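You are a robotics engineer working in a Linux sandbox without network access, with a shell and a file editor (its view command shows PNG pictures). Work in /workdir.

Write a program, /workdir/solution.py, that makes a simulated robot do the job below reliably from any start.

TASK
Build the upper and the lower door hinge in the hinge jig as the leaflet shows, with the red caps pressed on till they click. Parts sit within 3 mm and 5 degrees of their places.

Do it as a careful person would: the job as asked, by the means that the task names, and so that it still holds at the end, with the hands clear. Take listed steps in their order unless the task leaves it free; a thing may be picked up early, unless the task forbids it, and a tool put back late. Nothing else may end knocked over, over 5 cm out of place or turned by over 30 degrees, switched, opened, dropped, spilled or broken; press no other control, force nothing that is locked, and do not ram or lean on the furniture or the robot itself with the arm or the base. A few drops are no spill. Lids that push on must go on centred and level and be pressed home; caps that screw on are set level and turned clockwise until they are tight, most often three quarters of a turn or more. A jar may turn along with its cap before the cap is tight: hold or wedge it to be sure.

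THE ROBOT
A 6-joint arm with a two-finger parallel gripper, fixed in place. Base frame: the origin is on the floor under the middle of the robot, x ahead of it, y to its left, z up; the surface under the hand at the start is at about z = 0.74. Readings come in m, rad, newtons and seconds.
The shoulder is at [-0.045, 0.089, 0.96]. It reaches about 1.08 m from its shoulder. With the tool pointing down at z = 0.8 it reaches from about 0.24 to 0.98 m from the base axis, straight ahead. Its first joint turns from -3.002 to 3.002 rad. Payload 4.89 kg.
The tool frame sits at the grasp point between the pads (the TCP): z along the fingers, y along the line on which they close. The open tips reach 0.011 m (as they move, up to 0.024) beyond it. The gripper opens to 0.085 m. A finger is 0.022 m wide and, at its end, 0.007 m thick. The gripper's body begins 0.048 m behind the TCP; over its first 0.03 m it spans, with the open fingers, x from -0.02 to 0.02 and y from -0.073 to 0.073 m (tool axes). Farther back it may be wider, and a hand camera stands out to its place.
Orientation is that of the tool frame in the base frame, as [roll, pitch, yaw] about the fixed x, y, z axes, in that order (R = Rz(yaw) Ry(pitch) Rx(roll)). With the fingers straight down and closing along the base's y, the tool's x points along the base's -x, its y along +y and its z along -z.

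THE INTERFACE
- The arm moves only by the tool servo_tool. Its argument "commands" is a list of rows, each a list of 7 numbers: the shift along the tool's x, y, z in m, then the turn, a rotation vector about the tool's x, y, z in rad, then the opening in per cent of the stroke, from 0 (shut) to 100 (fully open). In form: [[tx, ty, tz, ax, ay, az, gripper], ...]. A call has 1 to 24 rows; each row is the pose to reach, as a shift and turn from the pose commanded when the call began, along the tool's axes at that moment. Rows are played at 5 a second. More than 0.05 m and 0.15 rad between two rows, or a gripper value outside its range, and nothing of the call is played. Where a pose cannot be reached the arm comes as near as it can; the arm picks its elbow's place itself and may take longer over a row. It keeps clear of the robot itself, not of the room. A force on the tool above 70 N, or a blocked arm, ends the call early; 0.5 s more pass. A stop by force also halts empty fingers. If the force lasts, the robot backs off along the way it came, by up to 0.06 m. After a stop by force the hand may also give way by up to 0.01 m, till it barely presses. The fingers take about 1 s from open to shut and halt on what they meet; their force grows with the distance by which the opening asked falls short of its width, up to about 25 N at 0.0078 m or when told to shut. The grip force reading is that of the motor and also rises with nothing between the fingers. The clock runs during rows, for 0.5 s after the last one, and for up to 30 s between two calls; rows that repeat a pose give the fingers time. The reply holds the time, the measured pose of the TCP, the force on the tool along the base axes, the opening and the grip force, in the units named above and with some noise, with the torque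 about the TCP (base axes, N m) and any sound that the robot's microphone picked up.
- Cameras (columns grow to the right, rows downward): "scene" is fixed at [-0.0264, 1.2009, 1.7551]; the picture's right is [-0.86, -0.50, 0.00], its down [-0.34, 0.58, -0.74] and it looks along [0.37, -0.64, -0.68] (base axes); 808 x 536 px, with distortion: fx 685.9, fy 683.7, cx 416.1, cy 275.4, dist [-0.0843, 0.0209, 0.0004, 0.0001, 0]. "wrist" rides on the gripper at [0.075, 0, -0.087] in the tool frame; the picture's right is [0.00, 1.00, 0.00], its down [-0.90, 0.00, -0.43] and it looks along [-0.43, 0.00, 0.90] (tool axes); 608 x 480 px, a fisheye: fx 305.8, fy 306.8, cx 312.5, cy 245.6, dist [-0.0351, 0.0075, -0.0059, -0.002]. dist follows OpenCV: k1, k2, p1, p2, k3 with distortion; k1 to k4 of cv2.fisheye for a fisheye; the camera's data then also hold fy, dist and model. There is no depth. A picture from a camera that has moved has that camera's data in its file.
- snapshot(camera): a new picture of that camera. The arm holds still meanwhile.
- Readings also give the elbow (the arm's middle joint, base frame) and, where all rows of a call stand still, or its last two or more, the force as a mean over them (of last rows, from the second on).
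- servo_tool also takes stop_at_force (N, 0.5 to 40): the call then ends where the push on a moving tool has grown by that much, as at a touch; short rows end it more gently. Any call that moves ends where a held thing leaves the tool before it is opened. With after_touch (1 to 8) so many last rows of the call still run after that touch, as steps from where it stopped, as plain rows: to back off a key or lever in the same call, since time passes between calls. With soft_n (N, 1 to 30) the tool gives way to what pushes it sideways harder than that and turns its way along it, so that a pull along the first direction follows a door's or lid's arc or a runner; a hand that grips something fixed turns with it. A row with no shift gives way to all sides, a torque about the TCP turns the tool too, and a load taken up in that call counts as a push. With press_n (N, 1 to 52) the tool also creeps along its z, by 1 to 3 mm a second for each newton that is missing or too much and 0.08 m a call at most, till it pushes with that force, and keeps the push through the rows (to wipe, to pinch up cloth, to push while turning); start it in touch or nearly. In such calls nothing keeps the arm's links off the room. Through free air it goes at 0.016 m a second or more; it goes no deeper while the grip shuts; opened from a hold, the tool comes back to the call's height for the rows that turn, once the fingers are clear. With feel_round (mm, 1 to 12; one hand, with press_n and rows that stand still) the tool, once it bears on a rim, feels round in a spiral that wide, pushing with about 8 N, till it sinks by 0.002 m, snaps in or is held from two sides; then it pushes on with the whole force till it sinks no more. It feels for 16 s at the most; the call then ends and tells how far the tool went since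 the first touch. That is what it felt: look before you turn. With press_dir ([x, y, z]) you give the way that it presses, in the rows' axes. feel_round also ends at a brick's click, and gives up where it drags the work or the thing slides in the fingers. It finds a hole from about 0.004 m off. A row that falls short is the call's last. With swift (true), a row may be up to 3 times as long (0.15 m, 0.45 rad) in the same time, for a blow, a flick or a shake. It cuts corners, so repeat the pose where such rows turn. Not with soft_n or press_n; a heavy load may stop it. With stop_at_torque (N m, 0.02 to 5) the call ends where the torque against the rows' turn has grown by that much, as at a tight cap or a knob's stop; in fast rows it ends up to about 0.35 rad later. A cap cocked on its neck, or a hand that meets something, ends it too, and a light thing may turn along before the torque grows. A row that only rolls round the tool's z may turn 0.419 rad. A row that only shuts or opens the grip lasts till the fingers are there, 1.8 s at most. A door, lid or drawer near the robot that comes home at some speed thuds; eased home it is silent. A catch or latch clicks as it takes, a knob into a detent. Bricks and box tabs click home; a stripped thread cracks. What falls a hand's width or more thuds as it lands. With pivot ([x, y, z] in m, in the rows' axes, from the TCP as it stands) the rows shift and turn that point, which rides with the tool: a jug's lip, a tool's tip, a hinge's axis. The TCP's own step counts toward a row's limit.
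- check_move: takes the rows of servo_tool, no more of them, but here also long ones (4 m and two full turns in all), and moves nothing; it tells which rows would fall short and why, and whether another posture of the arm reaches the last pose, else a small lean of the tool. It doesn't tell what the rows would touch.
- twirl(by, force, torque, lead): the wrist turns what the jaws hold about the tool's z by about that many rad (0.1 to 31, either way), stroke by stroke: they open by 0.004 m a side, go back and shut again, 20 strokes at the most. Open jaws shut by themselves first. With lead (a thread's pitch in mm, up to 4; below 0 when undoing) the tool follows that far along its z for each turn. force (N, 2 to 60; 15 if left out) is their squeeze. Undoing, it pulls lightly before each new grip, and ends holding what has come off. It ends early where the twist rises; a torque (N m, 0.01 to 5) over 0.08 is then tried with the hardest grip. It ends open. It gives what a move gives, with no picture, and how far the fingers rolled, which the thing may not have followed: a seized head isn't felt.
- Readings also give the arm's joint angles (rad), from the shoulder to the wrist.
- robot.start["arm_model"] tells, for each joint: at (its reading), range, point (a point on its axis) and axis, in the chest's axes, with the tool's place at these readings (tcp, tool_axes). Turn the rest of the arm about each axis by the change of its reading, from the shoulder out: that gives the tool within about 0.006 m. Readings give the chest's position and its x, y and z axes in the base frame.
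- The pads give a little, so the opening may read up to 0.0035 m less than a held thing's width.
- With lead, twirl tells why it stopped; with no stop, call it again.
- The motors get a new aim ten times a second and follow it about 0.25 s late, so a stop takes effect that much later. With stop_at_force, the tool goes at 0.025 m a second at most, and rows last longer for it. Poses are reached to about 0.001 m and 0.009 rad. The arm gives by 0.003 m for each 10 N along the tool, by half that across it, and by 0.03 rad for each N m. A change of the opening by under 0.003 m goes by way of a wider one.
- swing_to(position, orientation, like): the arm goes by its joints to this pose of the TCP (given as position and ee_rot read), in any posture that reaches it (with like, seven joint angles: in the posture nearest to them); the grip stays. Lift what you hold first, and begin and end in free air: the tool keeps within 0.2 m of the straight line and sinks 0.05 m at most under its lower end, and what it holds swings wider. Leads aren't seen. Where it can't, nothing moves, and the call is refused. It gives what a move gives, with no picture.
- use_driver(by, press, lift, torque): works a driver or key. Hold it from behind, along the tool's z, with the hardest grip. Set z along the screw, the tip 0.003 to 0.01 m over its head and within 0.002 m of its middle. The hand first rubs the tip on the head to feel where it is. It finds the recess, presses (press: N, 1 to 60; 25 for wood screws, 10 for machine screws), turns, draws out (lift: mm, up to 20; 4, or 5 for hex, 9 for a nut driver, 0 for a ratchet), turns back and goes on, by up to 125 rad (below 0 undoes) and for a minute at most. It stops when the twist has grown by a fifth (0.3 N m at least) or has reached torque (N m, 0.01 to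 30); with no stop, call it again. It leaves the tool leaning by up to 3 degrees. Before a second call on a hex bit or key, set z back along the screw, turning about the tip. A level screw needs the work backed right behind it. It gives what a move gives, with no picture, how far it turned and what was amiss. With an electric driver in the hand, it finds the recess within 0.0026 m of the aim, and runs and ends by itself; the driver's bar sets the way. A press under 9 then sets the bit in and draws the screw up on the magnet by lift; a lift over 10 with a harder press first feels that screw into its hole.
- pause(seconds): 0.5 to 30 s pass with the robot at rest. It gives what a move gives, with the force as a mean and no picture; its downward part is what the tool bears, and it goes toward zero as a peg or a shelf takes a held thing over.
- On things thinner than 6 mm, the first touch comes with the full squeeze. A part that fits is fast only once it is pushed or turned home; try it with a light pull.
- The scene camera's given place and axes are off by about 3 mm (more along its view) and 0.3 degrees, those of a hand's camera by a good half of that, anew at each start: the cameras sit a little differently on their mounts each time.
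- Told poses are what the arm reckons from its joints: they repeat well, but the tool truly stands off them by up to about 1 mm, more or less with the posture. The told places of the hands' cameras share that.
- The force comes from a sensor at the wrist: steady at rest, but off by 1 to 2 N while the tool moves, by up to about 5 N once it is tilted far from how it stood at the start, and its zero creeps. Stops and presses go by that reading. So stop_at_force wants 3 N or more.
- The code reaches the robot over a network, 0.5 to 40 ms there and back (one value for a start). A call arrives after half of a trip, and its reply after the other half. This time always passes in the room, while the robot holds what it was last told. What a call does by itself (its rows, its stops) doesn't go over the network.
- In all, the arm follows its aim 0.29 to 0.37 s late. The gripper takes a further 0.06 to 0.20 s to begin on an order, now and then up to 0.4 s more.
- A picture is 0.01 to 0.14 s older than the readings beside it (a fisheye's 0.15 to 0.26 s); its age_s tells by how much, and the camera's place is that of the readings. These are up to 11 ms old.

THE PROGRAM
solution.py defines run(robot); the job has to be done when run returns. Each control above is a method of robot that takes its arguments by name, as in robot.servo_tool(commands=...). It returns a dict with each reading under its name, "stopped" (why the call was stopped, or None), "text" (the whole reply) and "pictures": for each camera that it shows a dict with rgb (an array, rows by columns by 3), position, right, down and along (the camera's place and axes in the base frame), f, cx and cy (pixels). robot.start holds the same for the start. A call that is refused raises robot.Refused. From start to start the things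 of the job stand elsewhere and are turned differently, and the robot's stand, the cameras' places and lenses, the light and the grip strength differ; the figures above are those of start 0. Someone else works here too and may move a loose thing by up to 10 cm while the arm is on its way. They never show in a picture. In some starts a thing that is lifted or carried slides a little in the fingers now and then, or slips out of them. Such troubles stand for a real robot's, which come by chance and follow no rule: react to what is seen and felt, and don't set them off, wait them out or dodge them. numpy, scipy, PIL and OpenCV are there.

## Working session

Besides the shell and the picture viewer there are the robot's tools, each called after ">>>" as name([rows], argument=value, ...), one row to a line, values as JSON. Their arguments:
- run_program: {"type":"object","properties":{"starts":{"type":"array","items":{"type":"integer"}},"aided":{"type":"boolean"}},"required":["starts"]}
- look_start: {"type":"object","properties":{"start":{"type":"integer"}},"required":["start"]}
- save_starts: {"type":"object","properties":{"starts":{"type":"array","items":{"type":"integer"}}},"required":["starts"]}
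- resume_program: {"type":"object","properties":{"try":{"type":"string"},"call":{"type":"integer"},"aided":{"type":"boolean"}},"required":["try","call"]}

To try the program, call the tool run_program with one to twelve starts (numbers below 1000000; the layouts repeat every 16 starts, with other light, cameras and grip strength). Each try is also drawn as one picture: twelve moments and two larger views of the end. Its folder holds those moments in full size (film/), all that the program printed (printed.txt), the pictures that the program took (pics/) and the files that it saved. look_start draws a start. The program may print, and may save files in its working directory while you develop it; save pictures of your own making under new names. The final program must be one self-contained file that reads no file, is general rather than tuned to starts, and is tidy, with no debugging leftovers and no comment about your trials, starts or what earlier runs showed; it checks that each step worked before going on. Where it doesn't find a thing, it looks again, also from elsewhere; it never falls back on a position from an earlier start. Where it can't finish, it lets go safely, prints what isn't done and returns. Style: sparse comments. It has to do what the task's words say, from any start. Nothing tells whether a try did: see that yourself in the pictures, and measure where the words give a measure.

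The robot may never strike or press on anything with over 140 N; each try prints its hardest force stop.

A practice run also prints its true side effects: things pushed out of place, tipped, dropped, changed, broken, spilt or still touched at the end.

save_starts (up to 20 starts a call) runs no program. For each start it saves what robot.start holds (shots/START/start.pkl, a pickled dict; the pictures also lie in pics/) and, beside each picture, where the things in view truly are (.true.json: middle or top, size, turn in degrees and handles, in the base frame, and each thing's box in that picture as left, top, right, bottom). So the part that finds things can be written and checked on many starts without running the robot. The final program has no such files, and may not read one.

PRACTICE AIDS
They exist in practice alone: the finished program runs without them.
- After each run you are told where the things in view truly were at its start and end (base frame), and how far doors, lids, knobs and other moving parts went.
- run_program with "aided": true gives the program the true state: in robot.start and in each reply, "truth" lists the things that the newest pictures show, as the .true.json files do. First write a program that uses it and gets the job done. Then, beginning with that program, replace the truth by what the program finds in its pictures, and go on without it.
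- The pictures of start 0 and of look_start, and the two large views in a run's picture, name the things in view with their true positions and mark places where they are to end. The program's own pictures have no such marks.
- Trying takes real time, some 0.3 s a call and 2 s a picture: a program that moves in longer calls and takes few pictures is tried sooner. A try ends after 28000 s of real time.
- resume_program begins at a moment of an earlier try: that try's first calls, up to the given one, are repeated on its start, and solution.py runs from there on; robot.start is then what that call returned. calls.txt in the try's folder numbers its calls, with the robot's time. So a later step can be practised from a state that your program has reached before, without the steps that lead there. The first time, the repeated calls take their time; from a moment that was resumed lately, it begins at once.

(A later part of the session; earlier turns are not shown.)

```bash
cd /workdir/dev; ls; wc -l src/*; cat build.py; cat resume.txt; ls ../runs | tail -30
```

```text
build.py
chaos.py
collect.py
cs.py
ds.py
fing.py
fitlib.py
geo.py
jig.py
jig2.py
jig3.py
jig4.py
jigpar.pkl
jigpar2.pkl
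jigpar_1.0.pkl
jigpar_1.6.pkl
jigpar_2.2.pkl
lg.py
mv.py
parts.py
rel.py
resume.py
resume.txt
sm.py
small.py
sol.py
spy.py
src
sub.py
t1.py
t10.py
t11.py
t12.py
t13.py
t14.py
t15.py
t16.py
t17.py
t18.py
t19.py
t2.py
t20.py
t21.py
t22.py
t23.py
t24.py
t25.py
t26.py
t27.py
t28.py
t29.py
t3.py
t30.py
t31.py
t32.py
t33.py
t34.py
t35.py
t36.py
t37.py
t38.py
t39.py
t4.py
t40.py
t41.py
t5.py
t6.py
t7.py
t8.py
t9.py
x1.py
   221 src/a_shapes.py
   146 src/b_hand.py
   128 src/c_view.py
   104 src/d_fixtures.py
   137 src/e_fit.py
   323 src/f_parts.py
   349 src/g_plan.py
   521 src/h_job.py
  1929 total
import glob,sys,os
here=os.path.dirname(os.path.abspath(__file__))
src=''.join(open(f).read() for f in sorted(glob.glob(here+'/src/*.py')))
open(here+'/sol.py','w').write(src)
if len(sys.argv)>1:
    for extra in sys.argv[1:]:
        if extra!='final': src+='\n\n'+open(here+'/'+extra).read()
    open(here+'/../solution.py','w').write(src)
010_start76 224
010_start68 86
010_start76 314
008_start32
008_start33
008_start34
008_start35
008_start36
008_start37
008_start38
008_start40
008_start44
008_start45
008_start46
008_start47
009_start48
009_start51
009_start55
009_start56
009_start57
009_start58
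009_start59
009_start62
010_start64
010_start66
010_start68
010_start69
010_start70
010_start72
010_start76
010_start77
011_start68
012_start68
```

```bash
cd /workdir/dev; cat src/a_*.py src/b_*.py src/c_*.py
```

```text
"""Builds the two door hinges in the hinge jig, in the order of the leaflet."""
import contextlib
import copy
import functools
import itertools

import cv2
import numpy as np
from scipy.spatial.transform import Rotation

MM = 0.001
X, Y, Z = np.eye(3)
BENCH = 0.74
CORNERS = np.array(list(itertools.product((0, 1), repeat=3)), float)


class Pose:
    def __init__(self, p=(0, 0, 0), R=None):
        self.p = np.array(p, float)
        self.R = np.eye(3) if R is None else np.array(R, float)

    def __matmul__(self, other):
        return Pose(self.p + self.R @ other.p, self.R @ other.R)

    def __call__(self, points):
        return np.asarray(points, float) @ self.R.T + self.p

    def inv(self):
        return Pose(-self.R.T @ self.p, self.R.T)

    def moved(self, shift):
        return Pose(self.p + shift, self.R)

    def raised(self, height):
        return self.moved(Z * height)

    def turned(self, rotvec, about):
        R = turn(rotvec)
        return Pose(about + R @ (self.p - about), R @ self.R)

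    @property
    def yaw(self):
        return np.arctan2(self.R[1, 0], self.R[0, 0])


def turn(rotvec):
    return Rotation.from_rotvec(rotvec).as_matrix()


def rotvec(R):
    return Rotation.from_matrix(R).as_rotvec()


def flat(x, y, z, yaw):
    return Pose((x, y, z), turn(Z * yaw))


def wrap(angle):
    return (angle + np.pi) % (2 * np.pi) - np.pi


def norm(v):
    return np.linalg.norm(v, axis=-1)


def ramp(value, low, high):
    return np.clip((value - low) / (high - low), 0, 1)


# ---------------------------------------------------------------- shapes (sizes in mm)

class Box:
    def __init__(self, x0, x1, y0, y1, z0, z1):
        self.lo = np.array([min(x0, x1), min(y0, y1), z0]) * MM
        self.hi = np.array([max(x0, x1), max(y0, y1), z1]) * MM
        self.hull = self.lo + CORNERS * (self.hi - self.lo)

    def distance(self, P):
        d = np.maximum(self.lo - P, P - self.hi)
        return norm(np.maximum(d, 0)) + np.minimum(d.max(-1), 0)

    def hides(self, P, D, slack):
        a, b = (self.lo + slack - P) / D, (self.hi - slack - P) / D
        thick = (self.hi - self.lo).min() > 2 * slack
        return thick & (np.maximum(np.minimum(a, b).max(1), 0) < np.minimum(np.maximum(a, b).min(1), 1))

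    def edges(self, step):
        for i in range(3):
            j, k = (i + 1) % 3, (i + 2) % 3
            n = int((self.hi[i] - self.lo[i]) / step)
            for a, b in itertools.product((0, 1), repeat=2):
                t = np.zeros((n, 3))
                t[:, i], t[:, j], t[:, k] = np.arange(1, n + 1) / (n + 1), a, b
                sides = np.eye(3)[[j, k]] * [[2 * a - 1], [2 * b - 1]]
                yield self.lo + t * (self.hi - self.lo), np.tile(sides[0], (n, 1)), np.tile(sides[1], (n, 1))

    def outline(self, eye, step):
        return ()


class Tube:
    def __init__(self, bore, radius, z0, z1, x=0, y=0):
        self.bore, self.radius, self.z0, self.z1 = bore * MM, radius * MM, z0 * MM, z1 * MM
        self.centre = np.array([x, y, 0]) * MM
        rim = self.centre + self.spokes(24) * self.radius
        self.hull = np.vstack([rim + Z * self.z0, rim + Z * self.z1])

    @staticmethod
    def spokes(n):
        a = np.arange(n) * 2 * np.pi / n
        return np.stack([np.cos(a), np.sin(a), 0 * a], 1)

    def distance(self, P):
        r = norm(P[..., :2] - self.centre[:2])
        across = np.maximum(r - self.radius, self.bore - r) if self.bore else r - self.radius
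        along = np.maximum(self.z0 - P[..., 2], P[..., 2] - self.z1)
        return np.hypot(np.maximum(across, 0), np.maximum(along, 0)) + np.minimum(np.maximum(across, along), 0)

    def hides(self, P, D, slack):
        t0, t1 = (self.z0 + slack - P[:, 2]) / D[:, 2], (self.z1 - slack - P[:, 2]) / D[:, 2]
        q = P[:, :2] - self.centre[:2]
        a, b, c = (D[:, :2] ** 2).sum(1), (q * D[:, :2]).sum(1), (q * q).sum(1)
        root = np.sqrt(np.maximum(b * b - a * (c - (self.radius - slack) ** 2), 0))
        lo = np.maximum(np.maximum(np.minimum(t0, t1), (-b - root) / a), 0)
        hi = np.minimum(np.minimum(np.maximum(t0, t1), (-b + root) / a), 1)
        widest = np.maximum((a * lo + 2 * b) * lo, (a * hi + 2 * b) * hi) + c
        return (lo < hi) & ((self.bore == 0) | (widest > (self.bore + slack) ** 2))

    def edges(self, step):
        for r, side in ((self.bore, -1), (self.radius, 1)):
            n = int(2 * np.pi * r / step)
            if n:
                out = self.spokes(n)
                for z, up in ((self.z0, -1), (self.z1, 1)):
                    yield self.centre + out * r + Z * z, out * side, np.tile(Z * up, (n, 1))

    def outline(self, eye, step):
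        q = (eye - self.centre)[:2]
        n = int((self.z1 - self.z0) / step)
        if norm(q) > 1.5 * self.radius and self.z1 - self.z0 > 4.5 * MM:
            z = self.z0 + np.arange(1, n + 1) / (n + 1) * (self.z1 - self.z0)
            for side in (-1, 1):
                a = np.arctan2(q[1], q[0]) + side * np.arccos(self.radius / norm(q))
                out = np.array([np.cos(a), np.sin(a), 0])
                yield self.centre + out * self.radius + np.outer(z, Z), np.tile(out, (n, 1))


class Shape:
    def __init__(self, *solids, step=1.0):
        self.solids, self.step = solids, step * MM
        self.hull = np.vstack([s.hull for s in solids])
        self.low, self.high = self.hull.min(0), self.hull.max(0)
        self.middle = (self.low + self.high) / 2
        self.radius = norm(self.hull - self.middle).max()
        P, A, B = map(np.vstack, zip(*(e for s in solids for e in s.edges(self.step))))
        sharp = np.all([self.distance(P + 1e-4 * (i * A + j * B)) > 0 for i, j in ((1, 1), (1, -1), (-1, 1))], 0)
        self.points, self.sides = P[sharp], (A[sharp], B[sharp])

    def distance(self, P):
        return np.min([s.distance(P) for s in self.solids], 0)

    def hides(self, P, eye, slack=0.25 * MM):
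        D = eye - P
        D = np.where(abs(D) < 1e-9, 1e-9, D)
        return np.any([s.hides(P, D, slack) for s in self.solids], 0)

    def contour(self, eye):
        """The edge points that the eye sees, their tangents, and whether they lie on an outline."""
        A, B = self.sides
        sight = eye - self.points
        P, T = [self.points], [np.cross(A, B)]
        rim = [((A * sight).sum(1) > 0) != ((B * sight).sum(1) > 0)]
        for solid in self.solids:
            for points, out in solid.outline(eye, self.step):
                points = points[self.distance(points + 1e-4 * out) > 0]
                P.append(points)
                T.append(np.tile(Z, (len(points), 1)))
                rim.append(np.ones(len(points), bool))
        P, T, rim = np.vstack(P), np.vstack(T), np.concatenate(rim)
        seen = ~self.hides(P, eye)
        return P[seen], T[seen], rim[seen]


def hinge_half(bore, eye, arm, length, half_width, height):
    return Shape(Tube(bore, 14, 0, eye), Box(-6.7, 6.7, 10, length - 3, 0, arm),
                 Box(-half_width, half_width, length - 3.7, length + 3.7, 0, height))


def holder(half, floor, top, opening):
    yield -half, half, -9.5, 9.5, 0, floor
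    for s in (-1, 1):
        yield s * half, s * (half - 3.2), -9.5, 9.5, floor, top
        yield s * opening, s * (half - 5.1), -9.5, -6.5, floor, top
        yield s * opening, s * (half - 5.1), 6.5, 9.5, floor, top


def jig_fittings():
    for x, length in STATIONS:
        yield Tube(11.5, 16.2, 0, 4, x)
        for u0, u1, v0, v1, z0, z1 in holder(34, 4.5, 17, 19):
            yield Box(x + u0, x + u1, length + v0, length + v1, z0, z1)
        for u0, u1, v0, v1, z0, z1 in holder(30, 29.2, 41.3, 15):
            yield Box(x + length + v0, x + length + v1, u0, u1, z0, z1)


STATIONS = ((-67.5, 40), (67.5, 60))
PLATE = Shape(Box(-110.4, 175.4, -53, 88.3, -14, 0), step=10)
LABELS = Shape(*(Box(x - 23, x + 23, -47, -33, -0.05, 0.3) for x, _ in STATIONS), step=10)
FITTINGS = Shape(*jig_fittings(), step=2.5)
JIG = Shape(*PLATE.solids, *LABELS.solids, *FITTINGS.solids, step=2.5)
JIG_THICKNESS = 14 * MM
SHAPES = {
    'pin': Shape(Tube(0, 11, 0, 4.5), Tube(0, 5, 4.5, 70.5), Tube(0, 3, 70.5, 74)),
    'bush': Shape(Tube(5.5, 12, 0, 4), Tube(5.5, 6.7, 4, 16), step=0.7),
    'washer': Shape(Tube(5.7, 13, 0, 4), step=0.7),
    'cap': Shape(Tube(5.5, 11, 0, 12), Tube(0, 11, 12, 13.2), Tube(0, 8.2, 13.2, 16), step=0.7),
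    'short bracket': hinge_half(6.3, 20, 18, 40, 27.8, 39.7),
    'long bracket': hinge_half(6.3, 20, 18, 60, 27.8, 39.7),
    'short leaf': hinge_half(7.7, 26, 24, 40, 23.8, 35.7),
    'long leaf': hinge_half(7.7, 26, 24, 60, 23.8, 35.7),
}


# ---------------------------------------------------------------- the hand and the arm

STROKE = 85 * MM
LEAN_OF_CAMERA = np.arcsin(0.431)
MOUNT = Pose((0.075, 0, -0.087), turn(-Y * LEAN_OF_CAMERA) @ turn(Z * np.pi / 2))
BASE_AXIS = np.array([0.06, 0.0, 0.96])
UPPER_ARM, FOREARM, SIDESTEP, WRIST, HAND = 0.425, 0.392, 0.134, 0.1, 0.242


def tip_reach(gap):
    return 10.9 * MM + np.sqrt(0.0575 ** 2 - (gap / 2 - 5.65 * MM) ** 2) - 0.044


def pads(gap):
    tip, half = tip_reach(gap) / MM, gap / 2 / MM
    return Shape(*(Box(-11, 11, s * half, s * (half + 6.7), tip - 37.5, tip) for s in (-1, 1)))


def hand_links(gap):
    """The gripper as bars in the tool's y-z plane: two ends, half thickness, half width (mm)."""
    tip, half = tip_reach(gap) / MM, gap / 2 / MM
    knuckle = np.array([half + 7.55, tip - 44.5])
    swing = np.arctan2(37, 44) - np.arcsin((knuckle[0] - 13.2) / 57.5)
    crank = np.array([30.6, -83.6]) + 31.7 * np.array([np.cos(swing - 0.12), np.sin(swing - 0.12)])
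    heel = knuckle + (18, -6.5)
    bars = [((half + 3.35, tip - 37.5), (half + 3.35, tip), 3.35, 11),
            ((half + 9, tip - 37.5), (half + 9, tip - 9), 4, 8),
            (knuckle + (0, 6), heel + (4, 2), 8, 8),
            ((13.2, -77.6), knuckle + 6 * (knuckle - (13.2, -77.6)) / 57.5, 6.5, 19.5),
            (crank - (0, 6), heel + 6 * (heel - crank) / norm(heel - crank), 6.5, 14),
            ((30.6, -83.6), crank, 9, 14),
            ((28, -140), (28, -74), 13, 31)]
    links = [(np.array(a) * (s, 1), np.array(b) * (s, 1), t, w) for s in (-1, 1) for a, b, t, w in bars]
    return links + [(np.array([0, -140.0]), np.array([0, -65.0]), 16, 37.5)]


def bar_points(link, spacing):
    a, b, thick, wide = link
    along = (b - a) / norm(b - a)
    counts = [int(length / spacing) + 2 for length in (2 * wide, norm(b - a), 2 * thick)]
    t = np.stack(np.meshgrid(*(np.linspace(0, 1, n) for n in counts)), -1).reshape(-1, 3)
    t = t[((t == 0) | (t == 1)).any(1)]
    yz = a + t[:, 1:2] * (b - a) + (2 * t[:, 2:] - 1) * thick * np.array([along[1], -along[0]])
    return np.column_stack([(2 * t[:, 0] - 1) * wide, yz]) * MM


def looking_down(yaw, lean=0.0):
    return turn(Z * yaw) @ np.diag([-1.0, 1, -1]) @ turn(Y * lean)


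def posture(pose):
    """A tool pose as base turn, reach, height and three wrist angles. The joints can follow a straight line of these."""
    wrist = pose.p - HAND * pose.R[:, 2] - BASE_AXIS
    base = np.arctan2(wrist[1], wrist[0]) - np.arcsin(min(1, SIDESTEP / norm(wrist[:2])))
    back = turn(-Z * base)
    angles = Rotation.from_matrix(back @ pose.R @ looking_down(0)).as_euler('YXZ')
    return np.array([base, (back @ (pose.p - BASE_AXIS))[0], pose.p[2], *angles])


def pose_at(q):
    R = Rotation.from_euler('YXZ', q[3:]).as_matrix() @ looking_down(0)
    around = turn(Z * q[0])
    return Pose(BASE_AXIS + around @ (q[1], SIDESTEP + HAND * R[1, 2], q[2] - BASE_AXIS[2]), around @ R)


def skeleton(pose):
    """The elbow, the two ends of the forearm's cross link and the wrist point; None where the arm does not reach."""
    base, _, _, pitch, swing, roll = posture(pose)
    around = turn(Z * base)
    wrist = around.T @ (pose.p - HAND * pose.R[:, 2] - BASE_AXIS)
    joint = wrist - WRIST * np.array([np.cos(pitch), 0, -np.sin(pitch)])
    bend = np.arccos(np.clip((joint[0] ** 2 + joint[2] ** 2 - UPPER_ARM ** 2 - FOREARM ** 2) / (2 * UPPER_ARM * FOREARM), -1, 1))
    lift = np.arctan2(joint[0], joint[2]) - np.arctan2(FOREARM * np.sin(bend), UPPER_ARM + FOREARM * np.cos(bend))
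    if not (0.25 < bend < 2.72 and abs(base) < 2.9 and abs(roll) < 2.98 and abs(swing) < 1.15 and joint[0] > 0.12
            and -0.6 < lift + bend - pitch < 3.4 and norm((pose.p - BASE_AXIS)[:2]) > 0.24):
        return None
    elbow = UPPER_ARM * np.array([np.sin(lift), 0, np.cos(lift)])
    return np.array([elbow, joint * (1, 0, 1), joint, wrist]) @ around.T + BASE_AXIS


def spaced(start, end, step, angle, curved):
    """Poses from start to end, at most a step and an angle apart; curved ones swing round the base."""
    if curved:
        a, b = posture(start), posture(end)
        at = lambda t: pose_at(a + t * (b - a))
    else:
        twist = rotvec(end.R @ start.R.T)
        at = lambda t: Pose(start.p + t * (end.p - start.p), turn(t * twist) @ start.R)
    probes = [at(t) for t in np.linspace(0, 1, 7)]
    need = max(max(norm(b.p - a.p) / step, norm(rotvec(b.R @ a.R.T)) / angle) for a, b in zip(probes, probes[1:]))
    return [at(t) for t in np.linspace(0, 1, int(6 * need) + 2)[1:]]


class Arm:
    """Moves the tool. The servo's rows start from the commanded pose, so that one is tracked as the aim."""

    def __init__(self, robot):
        self.robot, self.clicked = robot, False
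        self.read(robot.start)
        self.aim, self.opening = self.pose, min(self.gap, STROKE)

    def read(self, reply):
        self.pose = Pose(reply['position'], Rotation.from_euler('xyz', reply['ee_rot']).as_matrix())
        self.gap, self.stopped, self.text = reply['finger_gap'], reply['stopped'], reply['text']
        self.force = np.array(reply.get('mean force', reply['force']), float)
        self.clicked |= any(line.startswith('heard') and ('snap' in line or 'click' in line) for line in self.text.splitlines())

    def follow(self, poses, opening=None, rest=1, **options):
        """Plays the poses; tells whether nothing stopped the arm."""
        self.opening = self.opening if opening is None else float(np.clip(opening, 0, STROKE))
        poses = list(poses) + [poses[-1]] * rest
        while poses:
            count = len(poses) if len(poses) <= 21 else min(21, len(poses) - rest - 2)
            batch, poses = poses[:count], poses[count:]
            steps = [self.aim.inv() @ pose for pose in batch]
            rows = [[*map(float, s.p), *map(float, rotvec(s.R)), 100 * self.opening / STROKE] for s in steps]
            self.read(self.robot.servo_tool(commands=rows, **options))
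            start, self.aim = self.aim, batch[-1]
            if self.stopped or 'press_n' in options:
                way = self.aim.p - start.p
                self.aim = Pose(start.p + way * (way @ (self.pose.p - start.p)) / (way @ way + 1e-12), self.aim.R)
            error = np.r_[self.pose.p - self.aim.p, rotvec(self.pose.R @ self.aim.R.T)]
            if 'press_n' in options or norm(error[:3]) > 3 * MM + 0.5 * MM * norm(self.force) or norm(error[3:]) > 0.03:
                self.aim = self.pose
            elif not (poses or options or self.stopped) and norm(self.force) < 3:
                self.aim = nudged(self.aim, error / 2)
            if self.stopped:
                return False
        return True

    def move(self, target, opening=None, step=0.04, **options):
        return self.follow(spaced(self.aim, target, step, 0.13, False), opening, **options)

    def shift(self, by, opening=None, **options):
        return self.move(self.aim.moved(by), opening, **options)

    def grip(self, opening):
        return self.follow([self.aim], opening, rest=2)

    def settle(self, target, point, tolerance):
        """Takes up what is left between where a point of the tool is and where it should be."""
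        if norm(self.pose(point) - target(point)) > tolerance:
            self.aim = self.pose
            self.move(target)


# ---------------------------------------------------------------- pictures

def sample(image, uv, fill=0):
    shape = uv.shape[:-1]
    uv = uv.reshape(-1, 2).astype(np.float32)
    rows = len(uv) // 1000 + 1
    padded = np.zeros((rows * 1000, 2), np.float32)
    padded[:len(uv)] = uv
    values = cv2.remap(image, padded.reshape(rows, 1000, 2), None, cv2.INTER_LINEAR, borderValue=fill)
    return values.reshape(rows * 1000, -1)[:len(uv)].reshape(shape + image.shape[2:])


def blur(image, sigma):
    return cv2.GaussianBlur(image, (0, 0), sigma)


def grow(mask, size):
    return cv2.dilate(mask.astype(np.uint8), cv2.getStructuringElement(cv2.MORPH_ELLIPSE, (2 * size + 1,) * 2)) > 0


def bench_tint(logs):
    """The log red/green and blue/green of the commonest green, and the share of the picture that has it."""
    u, v = logs[..., 0] - logs[..., 1], logs[..., 2] - logs[..., 1]
    green = (u + v < -0.18) & (u < 0) & (v < 0.05) & (logs[..., 1] > 3.8)
    counts, us, vs = np.histogram2d(u[green], v[green], 60, [[-0.6, 0.1]] * 2)
    i, j = np.unravel_index(blur(counts, 1.5).argmax(), counts.shape)
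    near = green & (abs(u - us[i]) < 0.05) & (abs(v - vs[j]) < 0.05)
    return (np.array([np.median(u[near]), np.median(v[near])]) if near.any() else np.full(2, -0.16)), near.mean()


class View:
    """A picture with its camera. For the wrist camera, tool and gap tell how the hand stood."""

    def __init__(self, picture, tool=None, gap=STROKE, mount=MOUNT, tint=None):
        rgb = np.asarray(picture['rgb'])[..., :3]
        self.size = np.array(rgb.shape[1::-1])
        self.focal = np.array([picture['f'], picture.get('fy', picture['f'])], float)
        self.centre = np.array([picture['cx'], picture['cy']], float)
        self.dist = np.array(picture.get('dist', np.zeros(5)), float)
        self.fisheye = picture.get('model') == 'fisheye'
        self.tool, self.gap, self.figure = tool, gap, None
        if tool is None:
            left, _, right = np.linalg.svd(np.array([picture[k] for k in ('right', 'down', 'along')], float).T)
            self.pose = Pose(picture['position'], left @ right)
        else:
            self.pose = tool @ mount
        self.mask_hand()
        self.read_colours(blur(rgb.astype(np.float32), 0.7), tint)

    def mask_hand(self):
        shut = np.zeros(self.size[::-1], np.uint8)
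        if self.fisheye:
            v, u = np.indices(shut.shape)
            shut[np.hypot(u - self.centre[0], v - self.centre[1]) > 0.99 * self.focal[0]] = 1
        pad_area = np.zeros_like(shut)
        if self.tool is not None:
            for link in hand_links(self.gap):
                uv = self.project(self.tool(bar_points(link, 20)))
                cv2.fillConvexPoly(pad_area if link[3] == 11 else shut, cv2.convexHull(np.int32(uv.round())), 1)
        self.beside_links = ~grow(shut, 3)
        self.open = self.beside_links & ~grow(pad_area, 4)

    def read_colours(self, rgb, tint):
        """Colours are taken relative to the bench top, which cancels colour cast and exposure."""
        logs, self.burnt = np.log(rgb + 4), rgb[..., 0] > 244
        self.tint, share = bench_tint(blur(logs, 1.5)[::2, ::2])
        if tint is not None and (share < 0.1 or norm(self.tint - tint) > 0.05):
            self.tint = tint
        self.red = logs[..., 0] - logs[..., 1] - np.float32(self.tint[0])
        self.blue = logs[..., 2] - logs[..., 1] - np.float32(self.tint[1])
        weight = np.float32((np.hypot(self.red, self.blue) < 0.068) & (logs[..., 1] > 3.5) & self.open)
        level = np.median(logs[..., 1][weight > 0]) if weight.any() else np.log(130)
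        small = [cv2.resize(a, None, fx=0.25, fy=0.25, interpolation=cv2.INTER_AREA)
                 for a in (weight * logs[..., 1], weight)]
        local = (blur(small[0], 8) + 0.02 * level) / (blur(small[1], 8) + 0.02)
        self.light = logs[..., 1] - cv2.resize(np.float32(local), tuple(map(int, self.size)))
        lin = (rgb / np.float32(np.exp(level))) ** 1.5 * 66
        self.features = np.dstack([lin.mean(2), 2 * (lin[..., 0] - lin[..., 1]), 2 * (lin[..., 2] - lin[..., 1])])
        steps = norm(self.features[1:] - self.features[:-1])[weight[1:] > 0]
        self.grain = max(float(np.median(steps)) * 0.8, 1.0) if len(steps) > 100 else 2.0

    def edge_field(self, window, sigma):
        """The doubled angle of the edges' normals as a vector, of length 1 at a clear edge."""
        dx, dy = (cv2.Sobel(self.features[window], -1, i, 1 - i, scale=1 / 8) for i in (1, 0))
        parts = blur(np.dstack([(dx * dx - dy * dy).sum(2), 2 * (dx * dy).sum(2), (dx * dx + dy * dy).sum(2)]), sigma)
        return parts[..., :2] / (parts[..., 2:] + np.float32(2.2 * self.grain) ** 2)

    def project(self, P, pose=None):
        pose = pose or self.pose
        q, k = (P - pose.p) @ pose.R, self.dist
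        if self.fisheye:
            r = np.hypot(q[..., 0], q[..., 1]) + 1e-12
            t = np.minimum(np.arctan2(r, q[..., 2]), 1.45)
            s = t * t
            xy = q[..., :2] * (t * (1 + s * (k[0] + s * (k[1] + s * (k[2] + s * k[3])))) / r)[..., None]
        else:
            xy = np.clip(q[..., :2] / np.maximum(q[..., 2:], 1e-3), -1.5, 1.5)
            s = (xy * xy).sum(-1, keepdims=True)
            xy = xy * (1 + s * (k[0] + s * (k[1] + s * k[4])) + 2 * (xy * k[3:1:-1]).sum(-1, keepdims=True)) + s * k[3:1:-1]
        return xy * self.focal + self.centre

    def on_plane(self, uv, height):
        K = np.array([[self.focal[0], 0, self.centre[0]], [0, self.focal[1], self.centre[1]], [0, 0, 1]])
        undo = cv2.fisheye.undistortPoints if self.fisheye else cv2.undistortPoints
        xy = undo(np.array(uv, float).reshape(-1, 1, 2), K, self.dist).reshape(-1, 2)
        rays = np.column_stack([xy, np.ones(len(xy))]) @ self.pose.R.T
        return self.pose.p + rays * ((height - self.pose.p[2]) / np.minimum(rays[:, 2:], -1e-3))

    def within(self, uv, mask=None):
        return sample(np.float32(self.open if mask is None else mask), uv) > 0.99

    def rectangle(self, pose, xs, ys, z):
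        """The pixels that show a level rectangle (mm)."""
        corners = np.array([(xs[i], ys[j], z) for i, j in ((0, 0), (1, 0), (1, 1), (0, 1), (0, 0))]) * MM
        border = self.project(pose(np.vstack([np.linspace(a, b, 60) for a, b in zip(corners, corners[1:])])))
        return cv2.fillPoly(np.zeros(self.open.shape, np.uint8), [np.int32(border.round())], 1) > 0

    def silhouette(self, shape, pose, origin=(0, 0), size=None, zoom=1):
        mask = np.zeros((self.size if size is None else size)[::-1], np.uint8)
        for solid in shape.solids:
            points = solid.hull
            if isinstance(solid, Box) and norm(solid.hi - solid.lo) > 0.1:
                points = np.vstack([e[0] for e in solid.edges(0.02)] + [points])
            uv = (self.project(pose(points)) - origin) * zoom * 16
            cv2.fillConvexPoly(mask, cv2.convexHull(np.int32(uv.round())), 1, shift=4)
        return mask
```

```bash
cd /workdir/dev; cat src/d_*.py src/e_*.py
```

```text
# ---------------------------------------------------------------- the jig, the peg board and the leaflet

BOARD_TOP, WASHER_SEAT = 10 * MM, 19 * MM
WOOD = (0.36, -0.19)
BOARD = Shape(Box(-110, 110, -100, 100, 0, 10), step=4)
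BUSH_PEGS, WASHER_PEGS = [(x, -65) for x in (-78, -26, 26, 78)], [(-78, 0), (-26, 0)]
PEGS = Shape(*(Tube(0, 4, 10, 20, *peg) for peg in BUSH_PEGS), *(Tube(0, 7, 10, 26, *peg) for peg in WASHER_PEGS))
PEG_AXES = np.array([(*peg, z) for peg in BUSH_PEGS + WASHER_PEGS for z in (12, 15, 19)]) * MM
LEAFLET_SLOPE = Pose((0, 0, 0), turn(-X * 0.49))
LEAFLET_SHEET = Shape(Box(-217, 217, -2, 6, -5, 305), step=10)
LEAFLET_BULK = Shape(Box(-215, 215, -4, 30, -10, 305), step=100)
LEAFLET_FOOT = Shape(Box(-217, 217, -4, 200, 0, 4), step=10)


def lattice(xs, ys, zs):
    return np.stack(np.meshgrid(xs, ys, zs), -1).reshape(-1, 3) * MM


def frame_points(x, y, z, n=8):
    t = np.linspace(0.08, 0.92, n)
    return np.vstack([lattice(x[0] + t * (x[1] - x[0]), y, [z]), lattice(x, y[0] + t * (y[1] - y[0]), [z])])


def colour_map(view, name):
    red, blue, light = view.red, view.blue, view.light
    if name == 'yellow':
        return ramp(blue, -0.4, -0.65) * ramp(red, 0.15, 0.25)
    if name == 'slate':
        return ramp(blue - red, -0.02, 0.04) * ramp(blue, 0.12, 0.18) * ramp(red, -0.05, 0.05) * ramp(light, 0.45, 0.3)
    if name == 'wood':
        return ramp(red + 0.17 * view.burnt, 0.17, 0.25) * ramp(red, 0.7, 0.55) * ramp(blue, 0.02, -0.05) * ramp(blue, -0.6, -0.45)
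    return ramp(light, 0.15, 0.3) * ramp(red, 0.04, 0.1) * ramp(abs(red - blue), 0.25, 0.15)


def best_place(views, marks, anchors, yaws, height, anchor=(0, 0, 0)):
    """The flat pose at which the marks (points, colour, weight) agree best with the pictures."""
    maps = [[np.float32(np.dstack([blur(np.float32(colour_map(v, name)), 1.0) * 2 - 1, v.open]) * v.open[..., None])
             for _, name, _ in marks] for v in views]

    def score(places):
        c, s = np.cos(places[:, 2:]), np.sin(places[:, 2:])
        total = np.zeros(len(places))
        for k, (points, _, weight) in enumerate(marks):
            q = points - anchor
            P = np.stack([places[:, :1] + c * q[:, 0] - s * q[:, 1], places[:, 1:2] + s * q[:, 0] + c * q[:, 1],
                          height + points[:, 2] + 0 * c], -1)
            votes, seen = sum(sample(m[k], v.project(P)).mean(1) for v, m in zip(views, maps)).T
            total += weight * votes / np.maximum(seen, 1)
        return total / sum(abs(m[2]) for m in marks)

    places = np.array([(*a[:2], yaw) for a in anchors for yaw in yaws])
    if not len(places):
        return None, -1
    scores = np.concatenate([score(part) for part in np.array_split(places, len(places) // 2000 + 1)])
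    found = []
    for place in places[np.argsort(-scores)[:4]]:
        for size in (1, 0.6, 0.3, 0.15, 0.08):
            near = place + np.array(list(itertools.product(range(-2, 3), repeat=3))) * (0.008, 0.008, 0.04) * size
            scores = score(near)
            place = near[scores >= scores.max() - 1e-3].mean(0)
        found.append((scores.max(), place))
    quality, (x, y, yaw) = max(found, key=lambda f: f[0])
    return flat(x, y, height, yaw) @ Pose(-np.array(anchor) * (1, 1, 0)), quality


def spots_of(views, name, height, cell):
    spots = [np.zeros((0, 3))]
    for view in views:
        uv = np.argwhere((colour_map(view, name) > 0.8) & view.open)[::3, ::-1]
        if len(uv):
            spots.append(view.on_plane(uv, height))
    spots = np.vstack(spots)
    spots = spots[norm(spots[:, :2]) < 1.25]
    cells, counts = np.unique((spots / cell).round(), axis=0, return_counts=True)
    return cells[np.argsort(-counts)[:250]] * cell


def find_jig(views):
    holders = np.vstack([p for x, length in STATIONS for p in (
        lattice(x + np.linspace(-27, 27, 5), [length], [8]), lattice([x + length], np.linspace(-24, 24, 5), [20, 34]))])
    rings = np.vstack([Tube.spokes(6) * 0.014 + (x * MM, 0, 0.004) for x, _ in STATIONS])
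    marks = [(holders, 'yellow', 1), (rings, 'yellow', 0.5), (frame_points((-100, 165), (-50, 80), 0), 'slate', 1),
             (frame_points((-128, 192), (-70, 105), -14), 'slate', -0.5)]
    top = BENCH + JIG_THICKNESS
    return best_place(views, marks, spots_of(views, 'yellow', top + 0.03, 0.014), np.arange(-np.pi, np.pi, 0.12),
                      top, (0.1275, 0, 0))


def find_board(views, jig):
    marks = [(frame_points((-103, 103), (-93, 93), 10), 'wood', 1), (lattice([-50, 0, 50], [-40, 50], [10]), 'wood', 0.5),
             (frame_points((-120, 120), (-110, 110), 5), 'wood', -1)]
    bench = jig.p[2] - JIG_THICKNESS
    return best_place(views, marks, spots_of(views, 'wood', bench, 0.025), jig.yaw + np.arange(-0.7, 0.71, 0.1), bench)


def find_leaflet(views, jig):
    border = frame_points((-204, 204), (6, 294), 0, 12)[:, [0, 2, 1]]
    beside = lattice([-220, 220], [0], np.linspace(40, 280, 7))
    marks = [(LEAFLET_SLOPE(border), 'white', 1), (LEAFLET_SLOPE(beside), 'white', -0.5),
             (lattice(np.linspace(-200, 200, 14), [-8], [0]), 'white', -0.7)]
    anchors = jig(lattice(np.arange(-260, 330, 20), np.arange(90, 420, 12), [0]))
    return best_place(views, marks, anchors, jig.yaw + np.arange(-0.36, 0.37, 0.06), jig.p[2] - JIG_THICKNESS)


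# ---------------------------------------------------------------- fitting shapes to the edges in pictures

ORIGIN = Pose()


def nudged(pose, x, about=(0, 0, 0)):
    return pose.turned(x[3:6], pose(about)).moved(x[:3])


class Sight:
    """A shape looked for in a view. placing(x) is its pose in the camera's frame; blockers may hide it."""

    def __init__(self, view, shape, placing, blockers=(), mask=None):
        self.view, self.shape, self.placing, self.mask = view, shape, placing, mask
        self.blockers = [(other, pose.inv() @ view.pose) for other, pose in blockers]

    def contour(self, x):
        """Visible edge points, their pixels and normals, the length in pixels that each stands for, and the outline."""
        pose = self.placing(x)
        P, T, rim = self.shape.contour(pose.inv().p)
        uv = self.view.project(pose(P), ORIGIN)
        along = self.view.project(pose(P + self.shape.step * T), ORIGIN) - uv
        seen = self.view.within(uv, self.mask) & (norm(along) > 0.1)
        for other, camera in self.blockers:
            seen[seen] = ~other.hides(camera(pose(P[seen])), camera.p, MM)
        length = norm(along[seen])
        return P[seen], uv[seen], along[seen][:, ::-1] * (1, -1) / length[:, None], length, rim[seen]

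    def nearest_edges(self, uv, normals, reach):
        """How far along each normal the most likely edge lies, and how strong it is."""
        offsets = np.arange(-reach - 1, reach + 1.01, 0.5)
        line = uv[:, None] + offsets[:, None] * normals[:, None]
        beside = (normals[:, ::-1] * (1, -1))[:, None]
        profile = sum(sample(self.view.features, line + k * beside) for k in (-1, 0, 1)) / 3
        slope = norm(profile[:, 2:] - profile[:, :-2])
        before, here, after, offsets = slope[:, :-2], slope[:, 1:-1], slope[:, 2:], offsets[2:-2]
        merit = ((here >= after) & (here > before)) * np.sqrt(here) * np.exp(-0.5 * (offsets / (0.6 * reach)) ** 2)
        best = np.arange(len(uv)), merit.argmax(1)
        bend = np.minimum(before[best] - 2 * here[best] + after[best], -1e-6)
        found = merit[best] > 0
        return (offsets[best[1]] + 0.25 * (before[best] - after[best]) / bend) * found, here[best] * found

    def support(self, x):
        """The share of the visible contour that lies on edges, and its length in pixels."""
        _, uv, normals, length, rim = self.contour(x)
        if len(uv) < 8:
            return 0.0, 0.0
        offset, strength = self.nearest_edges(uv, normals, 2.5)
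        good = ramp(abs(offset), 1.7, 0.7) * ramp(strength / self.view.grain, 1.3, 3)
        return np.average(good, weights=length * (0.5 + rim)), length.sum()

    def visible(self, x):
        return len(self.contour(x)[0]) / len(self.shape.contour(self.placing(x).inv().p)[0])


def adjust(sights, spread, reaches, x=None):
    """The parameters, each expected within its spread, that lay the contours on the edges."""
    spread = np.array(spread, float)
    x = np.zeros(len(spread)) if x is None else np.array(x, float)
    for reach in reaches:
        blocks = []
        for sight in sights:
            P, uv, normals, length, _ = sight.contour(x)
            if len(P) < 8:
                continue
            offset, strength = sight.nearest_edges(uv, normals, reach)
            moved = sight.view.project(np.array([sight.placing(x + d)(P) for d in np.eye(len(x)) * 1e-5]), ORIGIN)
            slopes = ((moved - uv) * normals).sum(-1).T / 1e-5 * spread
            blocks.append((slopes, offset, np.minimum(length / 6, 1) * ramp(strength / sight.view.grain, 1.3, 6)))
        if not blocks:
            break
        slopes, offset, weight = map(np.concatenate, zip(*blocks))
        change = np.zeros(len(x))
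        for _ in range(6):
            w = weight / (0.5 ** 2 + (slopes @ change - offset) ** 2 * (2 / reach) ** 2)
            change = np.linalg.solve(slopes.T @ (slopes * w[:, None]) + np.eye(len(x)), slopes.T @ (w * offset) - x / spread)
        x = x + change * spread
    return x


def refine(views, shape, pose, spread, reaches, blockers=()):
    """A pose fitted to the views, the share of its visible contour that they support, and the share that is visible."""
    cameras = [view.pose.inv() for view in views]
    sights = [Sight(view, shape, lambda x, camera=camera: camera @ nudged(pose, x), blockers)
              for view, camera in zip(views, cameras)]
    x = adjust(sights, spread, reaches)
    shares, lengths = np.array([sight.support(x) for sight in sights]).T
    return nudged(pose, x), shares @ lengths / (lengths.sum() + 10), max(sight.visible(x) for sight in sights)


class Patch:
    """A piece of a picture in which contours are slid about to find where they fit best."""

    def __init__(self, view, centre, radius, zoom, figure, known):
        self.view, self.zoom, self.size = view, zoom, np.full(2, int(2 * radius * zoom) + 1)
        self.origin = np.asarray(centre, float) - radius
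        low = np.maximum(self.origin.astype(int) - 4, 0)
        window = tuple(slice(start, start + int(2 * radius) + 10) for start in low[::-1])
        field = np.dstack([view.edge_field(window, 0.75 / zoom), 2 * figure[window] - 1]) * known[window][..., None]
        warp = np.column_stack([np.eye(2) / zoom, self.origin - low])
        self.field = cv2.warpAffine(field, warp, tuple(map(int, self.size)), flags=cv2.INTER_LINEAR | cv2.WARP_INVERSE_MAP)

    def slide(self, shape, pose, limit, filled=0.4):
        """The best score of the shape within limit cells of its pose, and the shift in pixels that gives it."""
        P, T, rim = shape.contour(pose.inv()(self.view.pose.p))
        uv = self.view.project(pose(P))
        along = self.view.project(pose(P + shape.step * T)) - uv
        q = ((uv - self.origin) * self.zoom).round().astype(int)
        corner, size = q.min(0) - 3, np.ptp(q, axis=0) + 7
        low = np.maximum(corner - int(limit), 0)
        high = np.minimum(corner + size + int(limit), self.size)
        if (high - low < size).any():
            return -1.0, np.zeros(2)
        template = np.zeros((size[1], size[0], 3), np.float32)
        weight, angle = norm(along) * (0.5 + rim), 2 * np.arctan2(-along[:, 0], along[:, 1])
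        votes = np.column_stack([np.cos(angle), np.sin(angle), 0 * angle]) * (weight / weight.sum())[:, None]
        np.add.at(template, tuple((q - corner).T[::-1]), votes * (1 - filled))
        inside = self.view.silhouette(shape, pose, self.origin + corner / self.zoom, size, self.zoom) > 0
        ring = grow(inside, 3) & ~inside
        template[..., 2] = filled * (0.6 * inside / max(inside.sum(), 1) - 0.4 * ring / max(ring.sum(), 1))
        scores = cv2.matchTemplate(self.field[low[1]:high[1], low[0]:high[0]], template, cv2.TM_CCORR)
        _, best, _, where = cv2.minMaxLoc(scores)
        return best, (low + where - corner) / self.zoom


def calibrate(views, jig):
    """The jig's pose and the wrist camera's mount, from views of the jig and of the finger pads."""
    mount = lambda x: MOUNT @ nudged(ORIGIN, x[6:])
    sights = []
    for view in views:
        sights.append(Sight(view, JIG, lambda x, v=view: (v.tool @ mount(x)).inv() @ nudged(jig, x)))
        sights.append(Sight(view, pads(view.gap), lambda x: mount(x).inv(), mask=view.beside_links))
    spread = [0.01, 0.01, 0.002, 0.003, 0.003, 0.05] + [0.002] * 3 + [0.004] * 3
    x = adjust(sights, spread, (9, 7, 5, 4, 3, 2.5, 2, 2))
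    return nudged(jig, x), mount(x), np.mean([sight.support(x)[0] for sight in sights[::2]])
```

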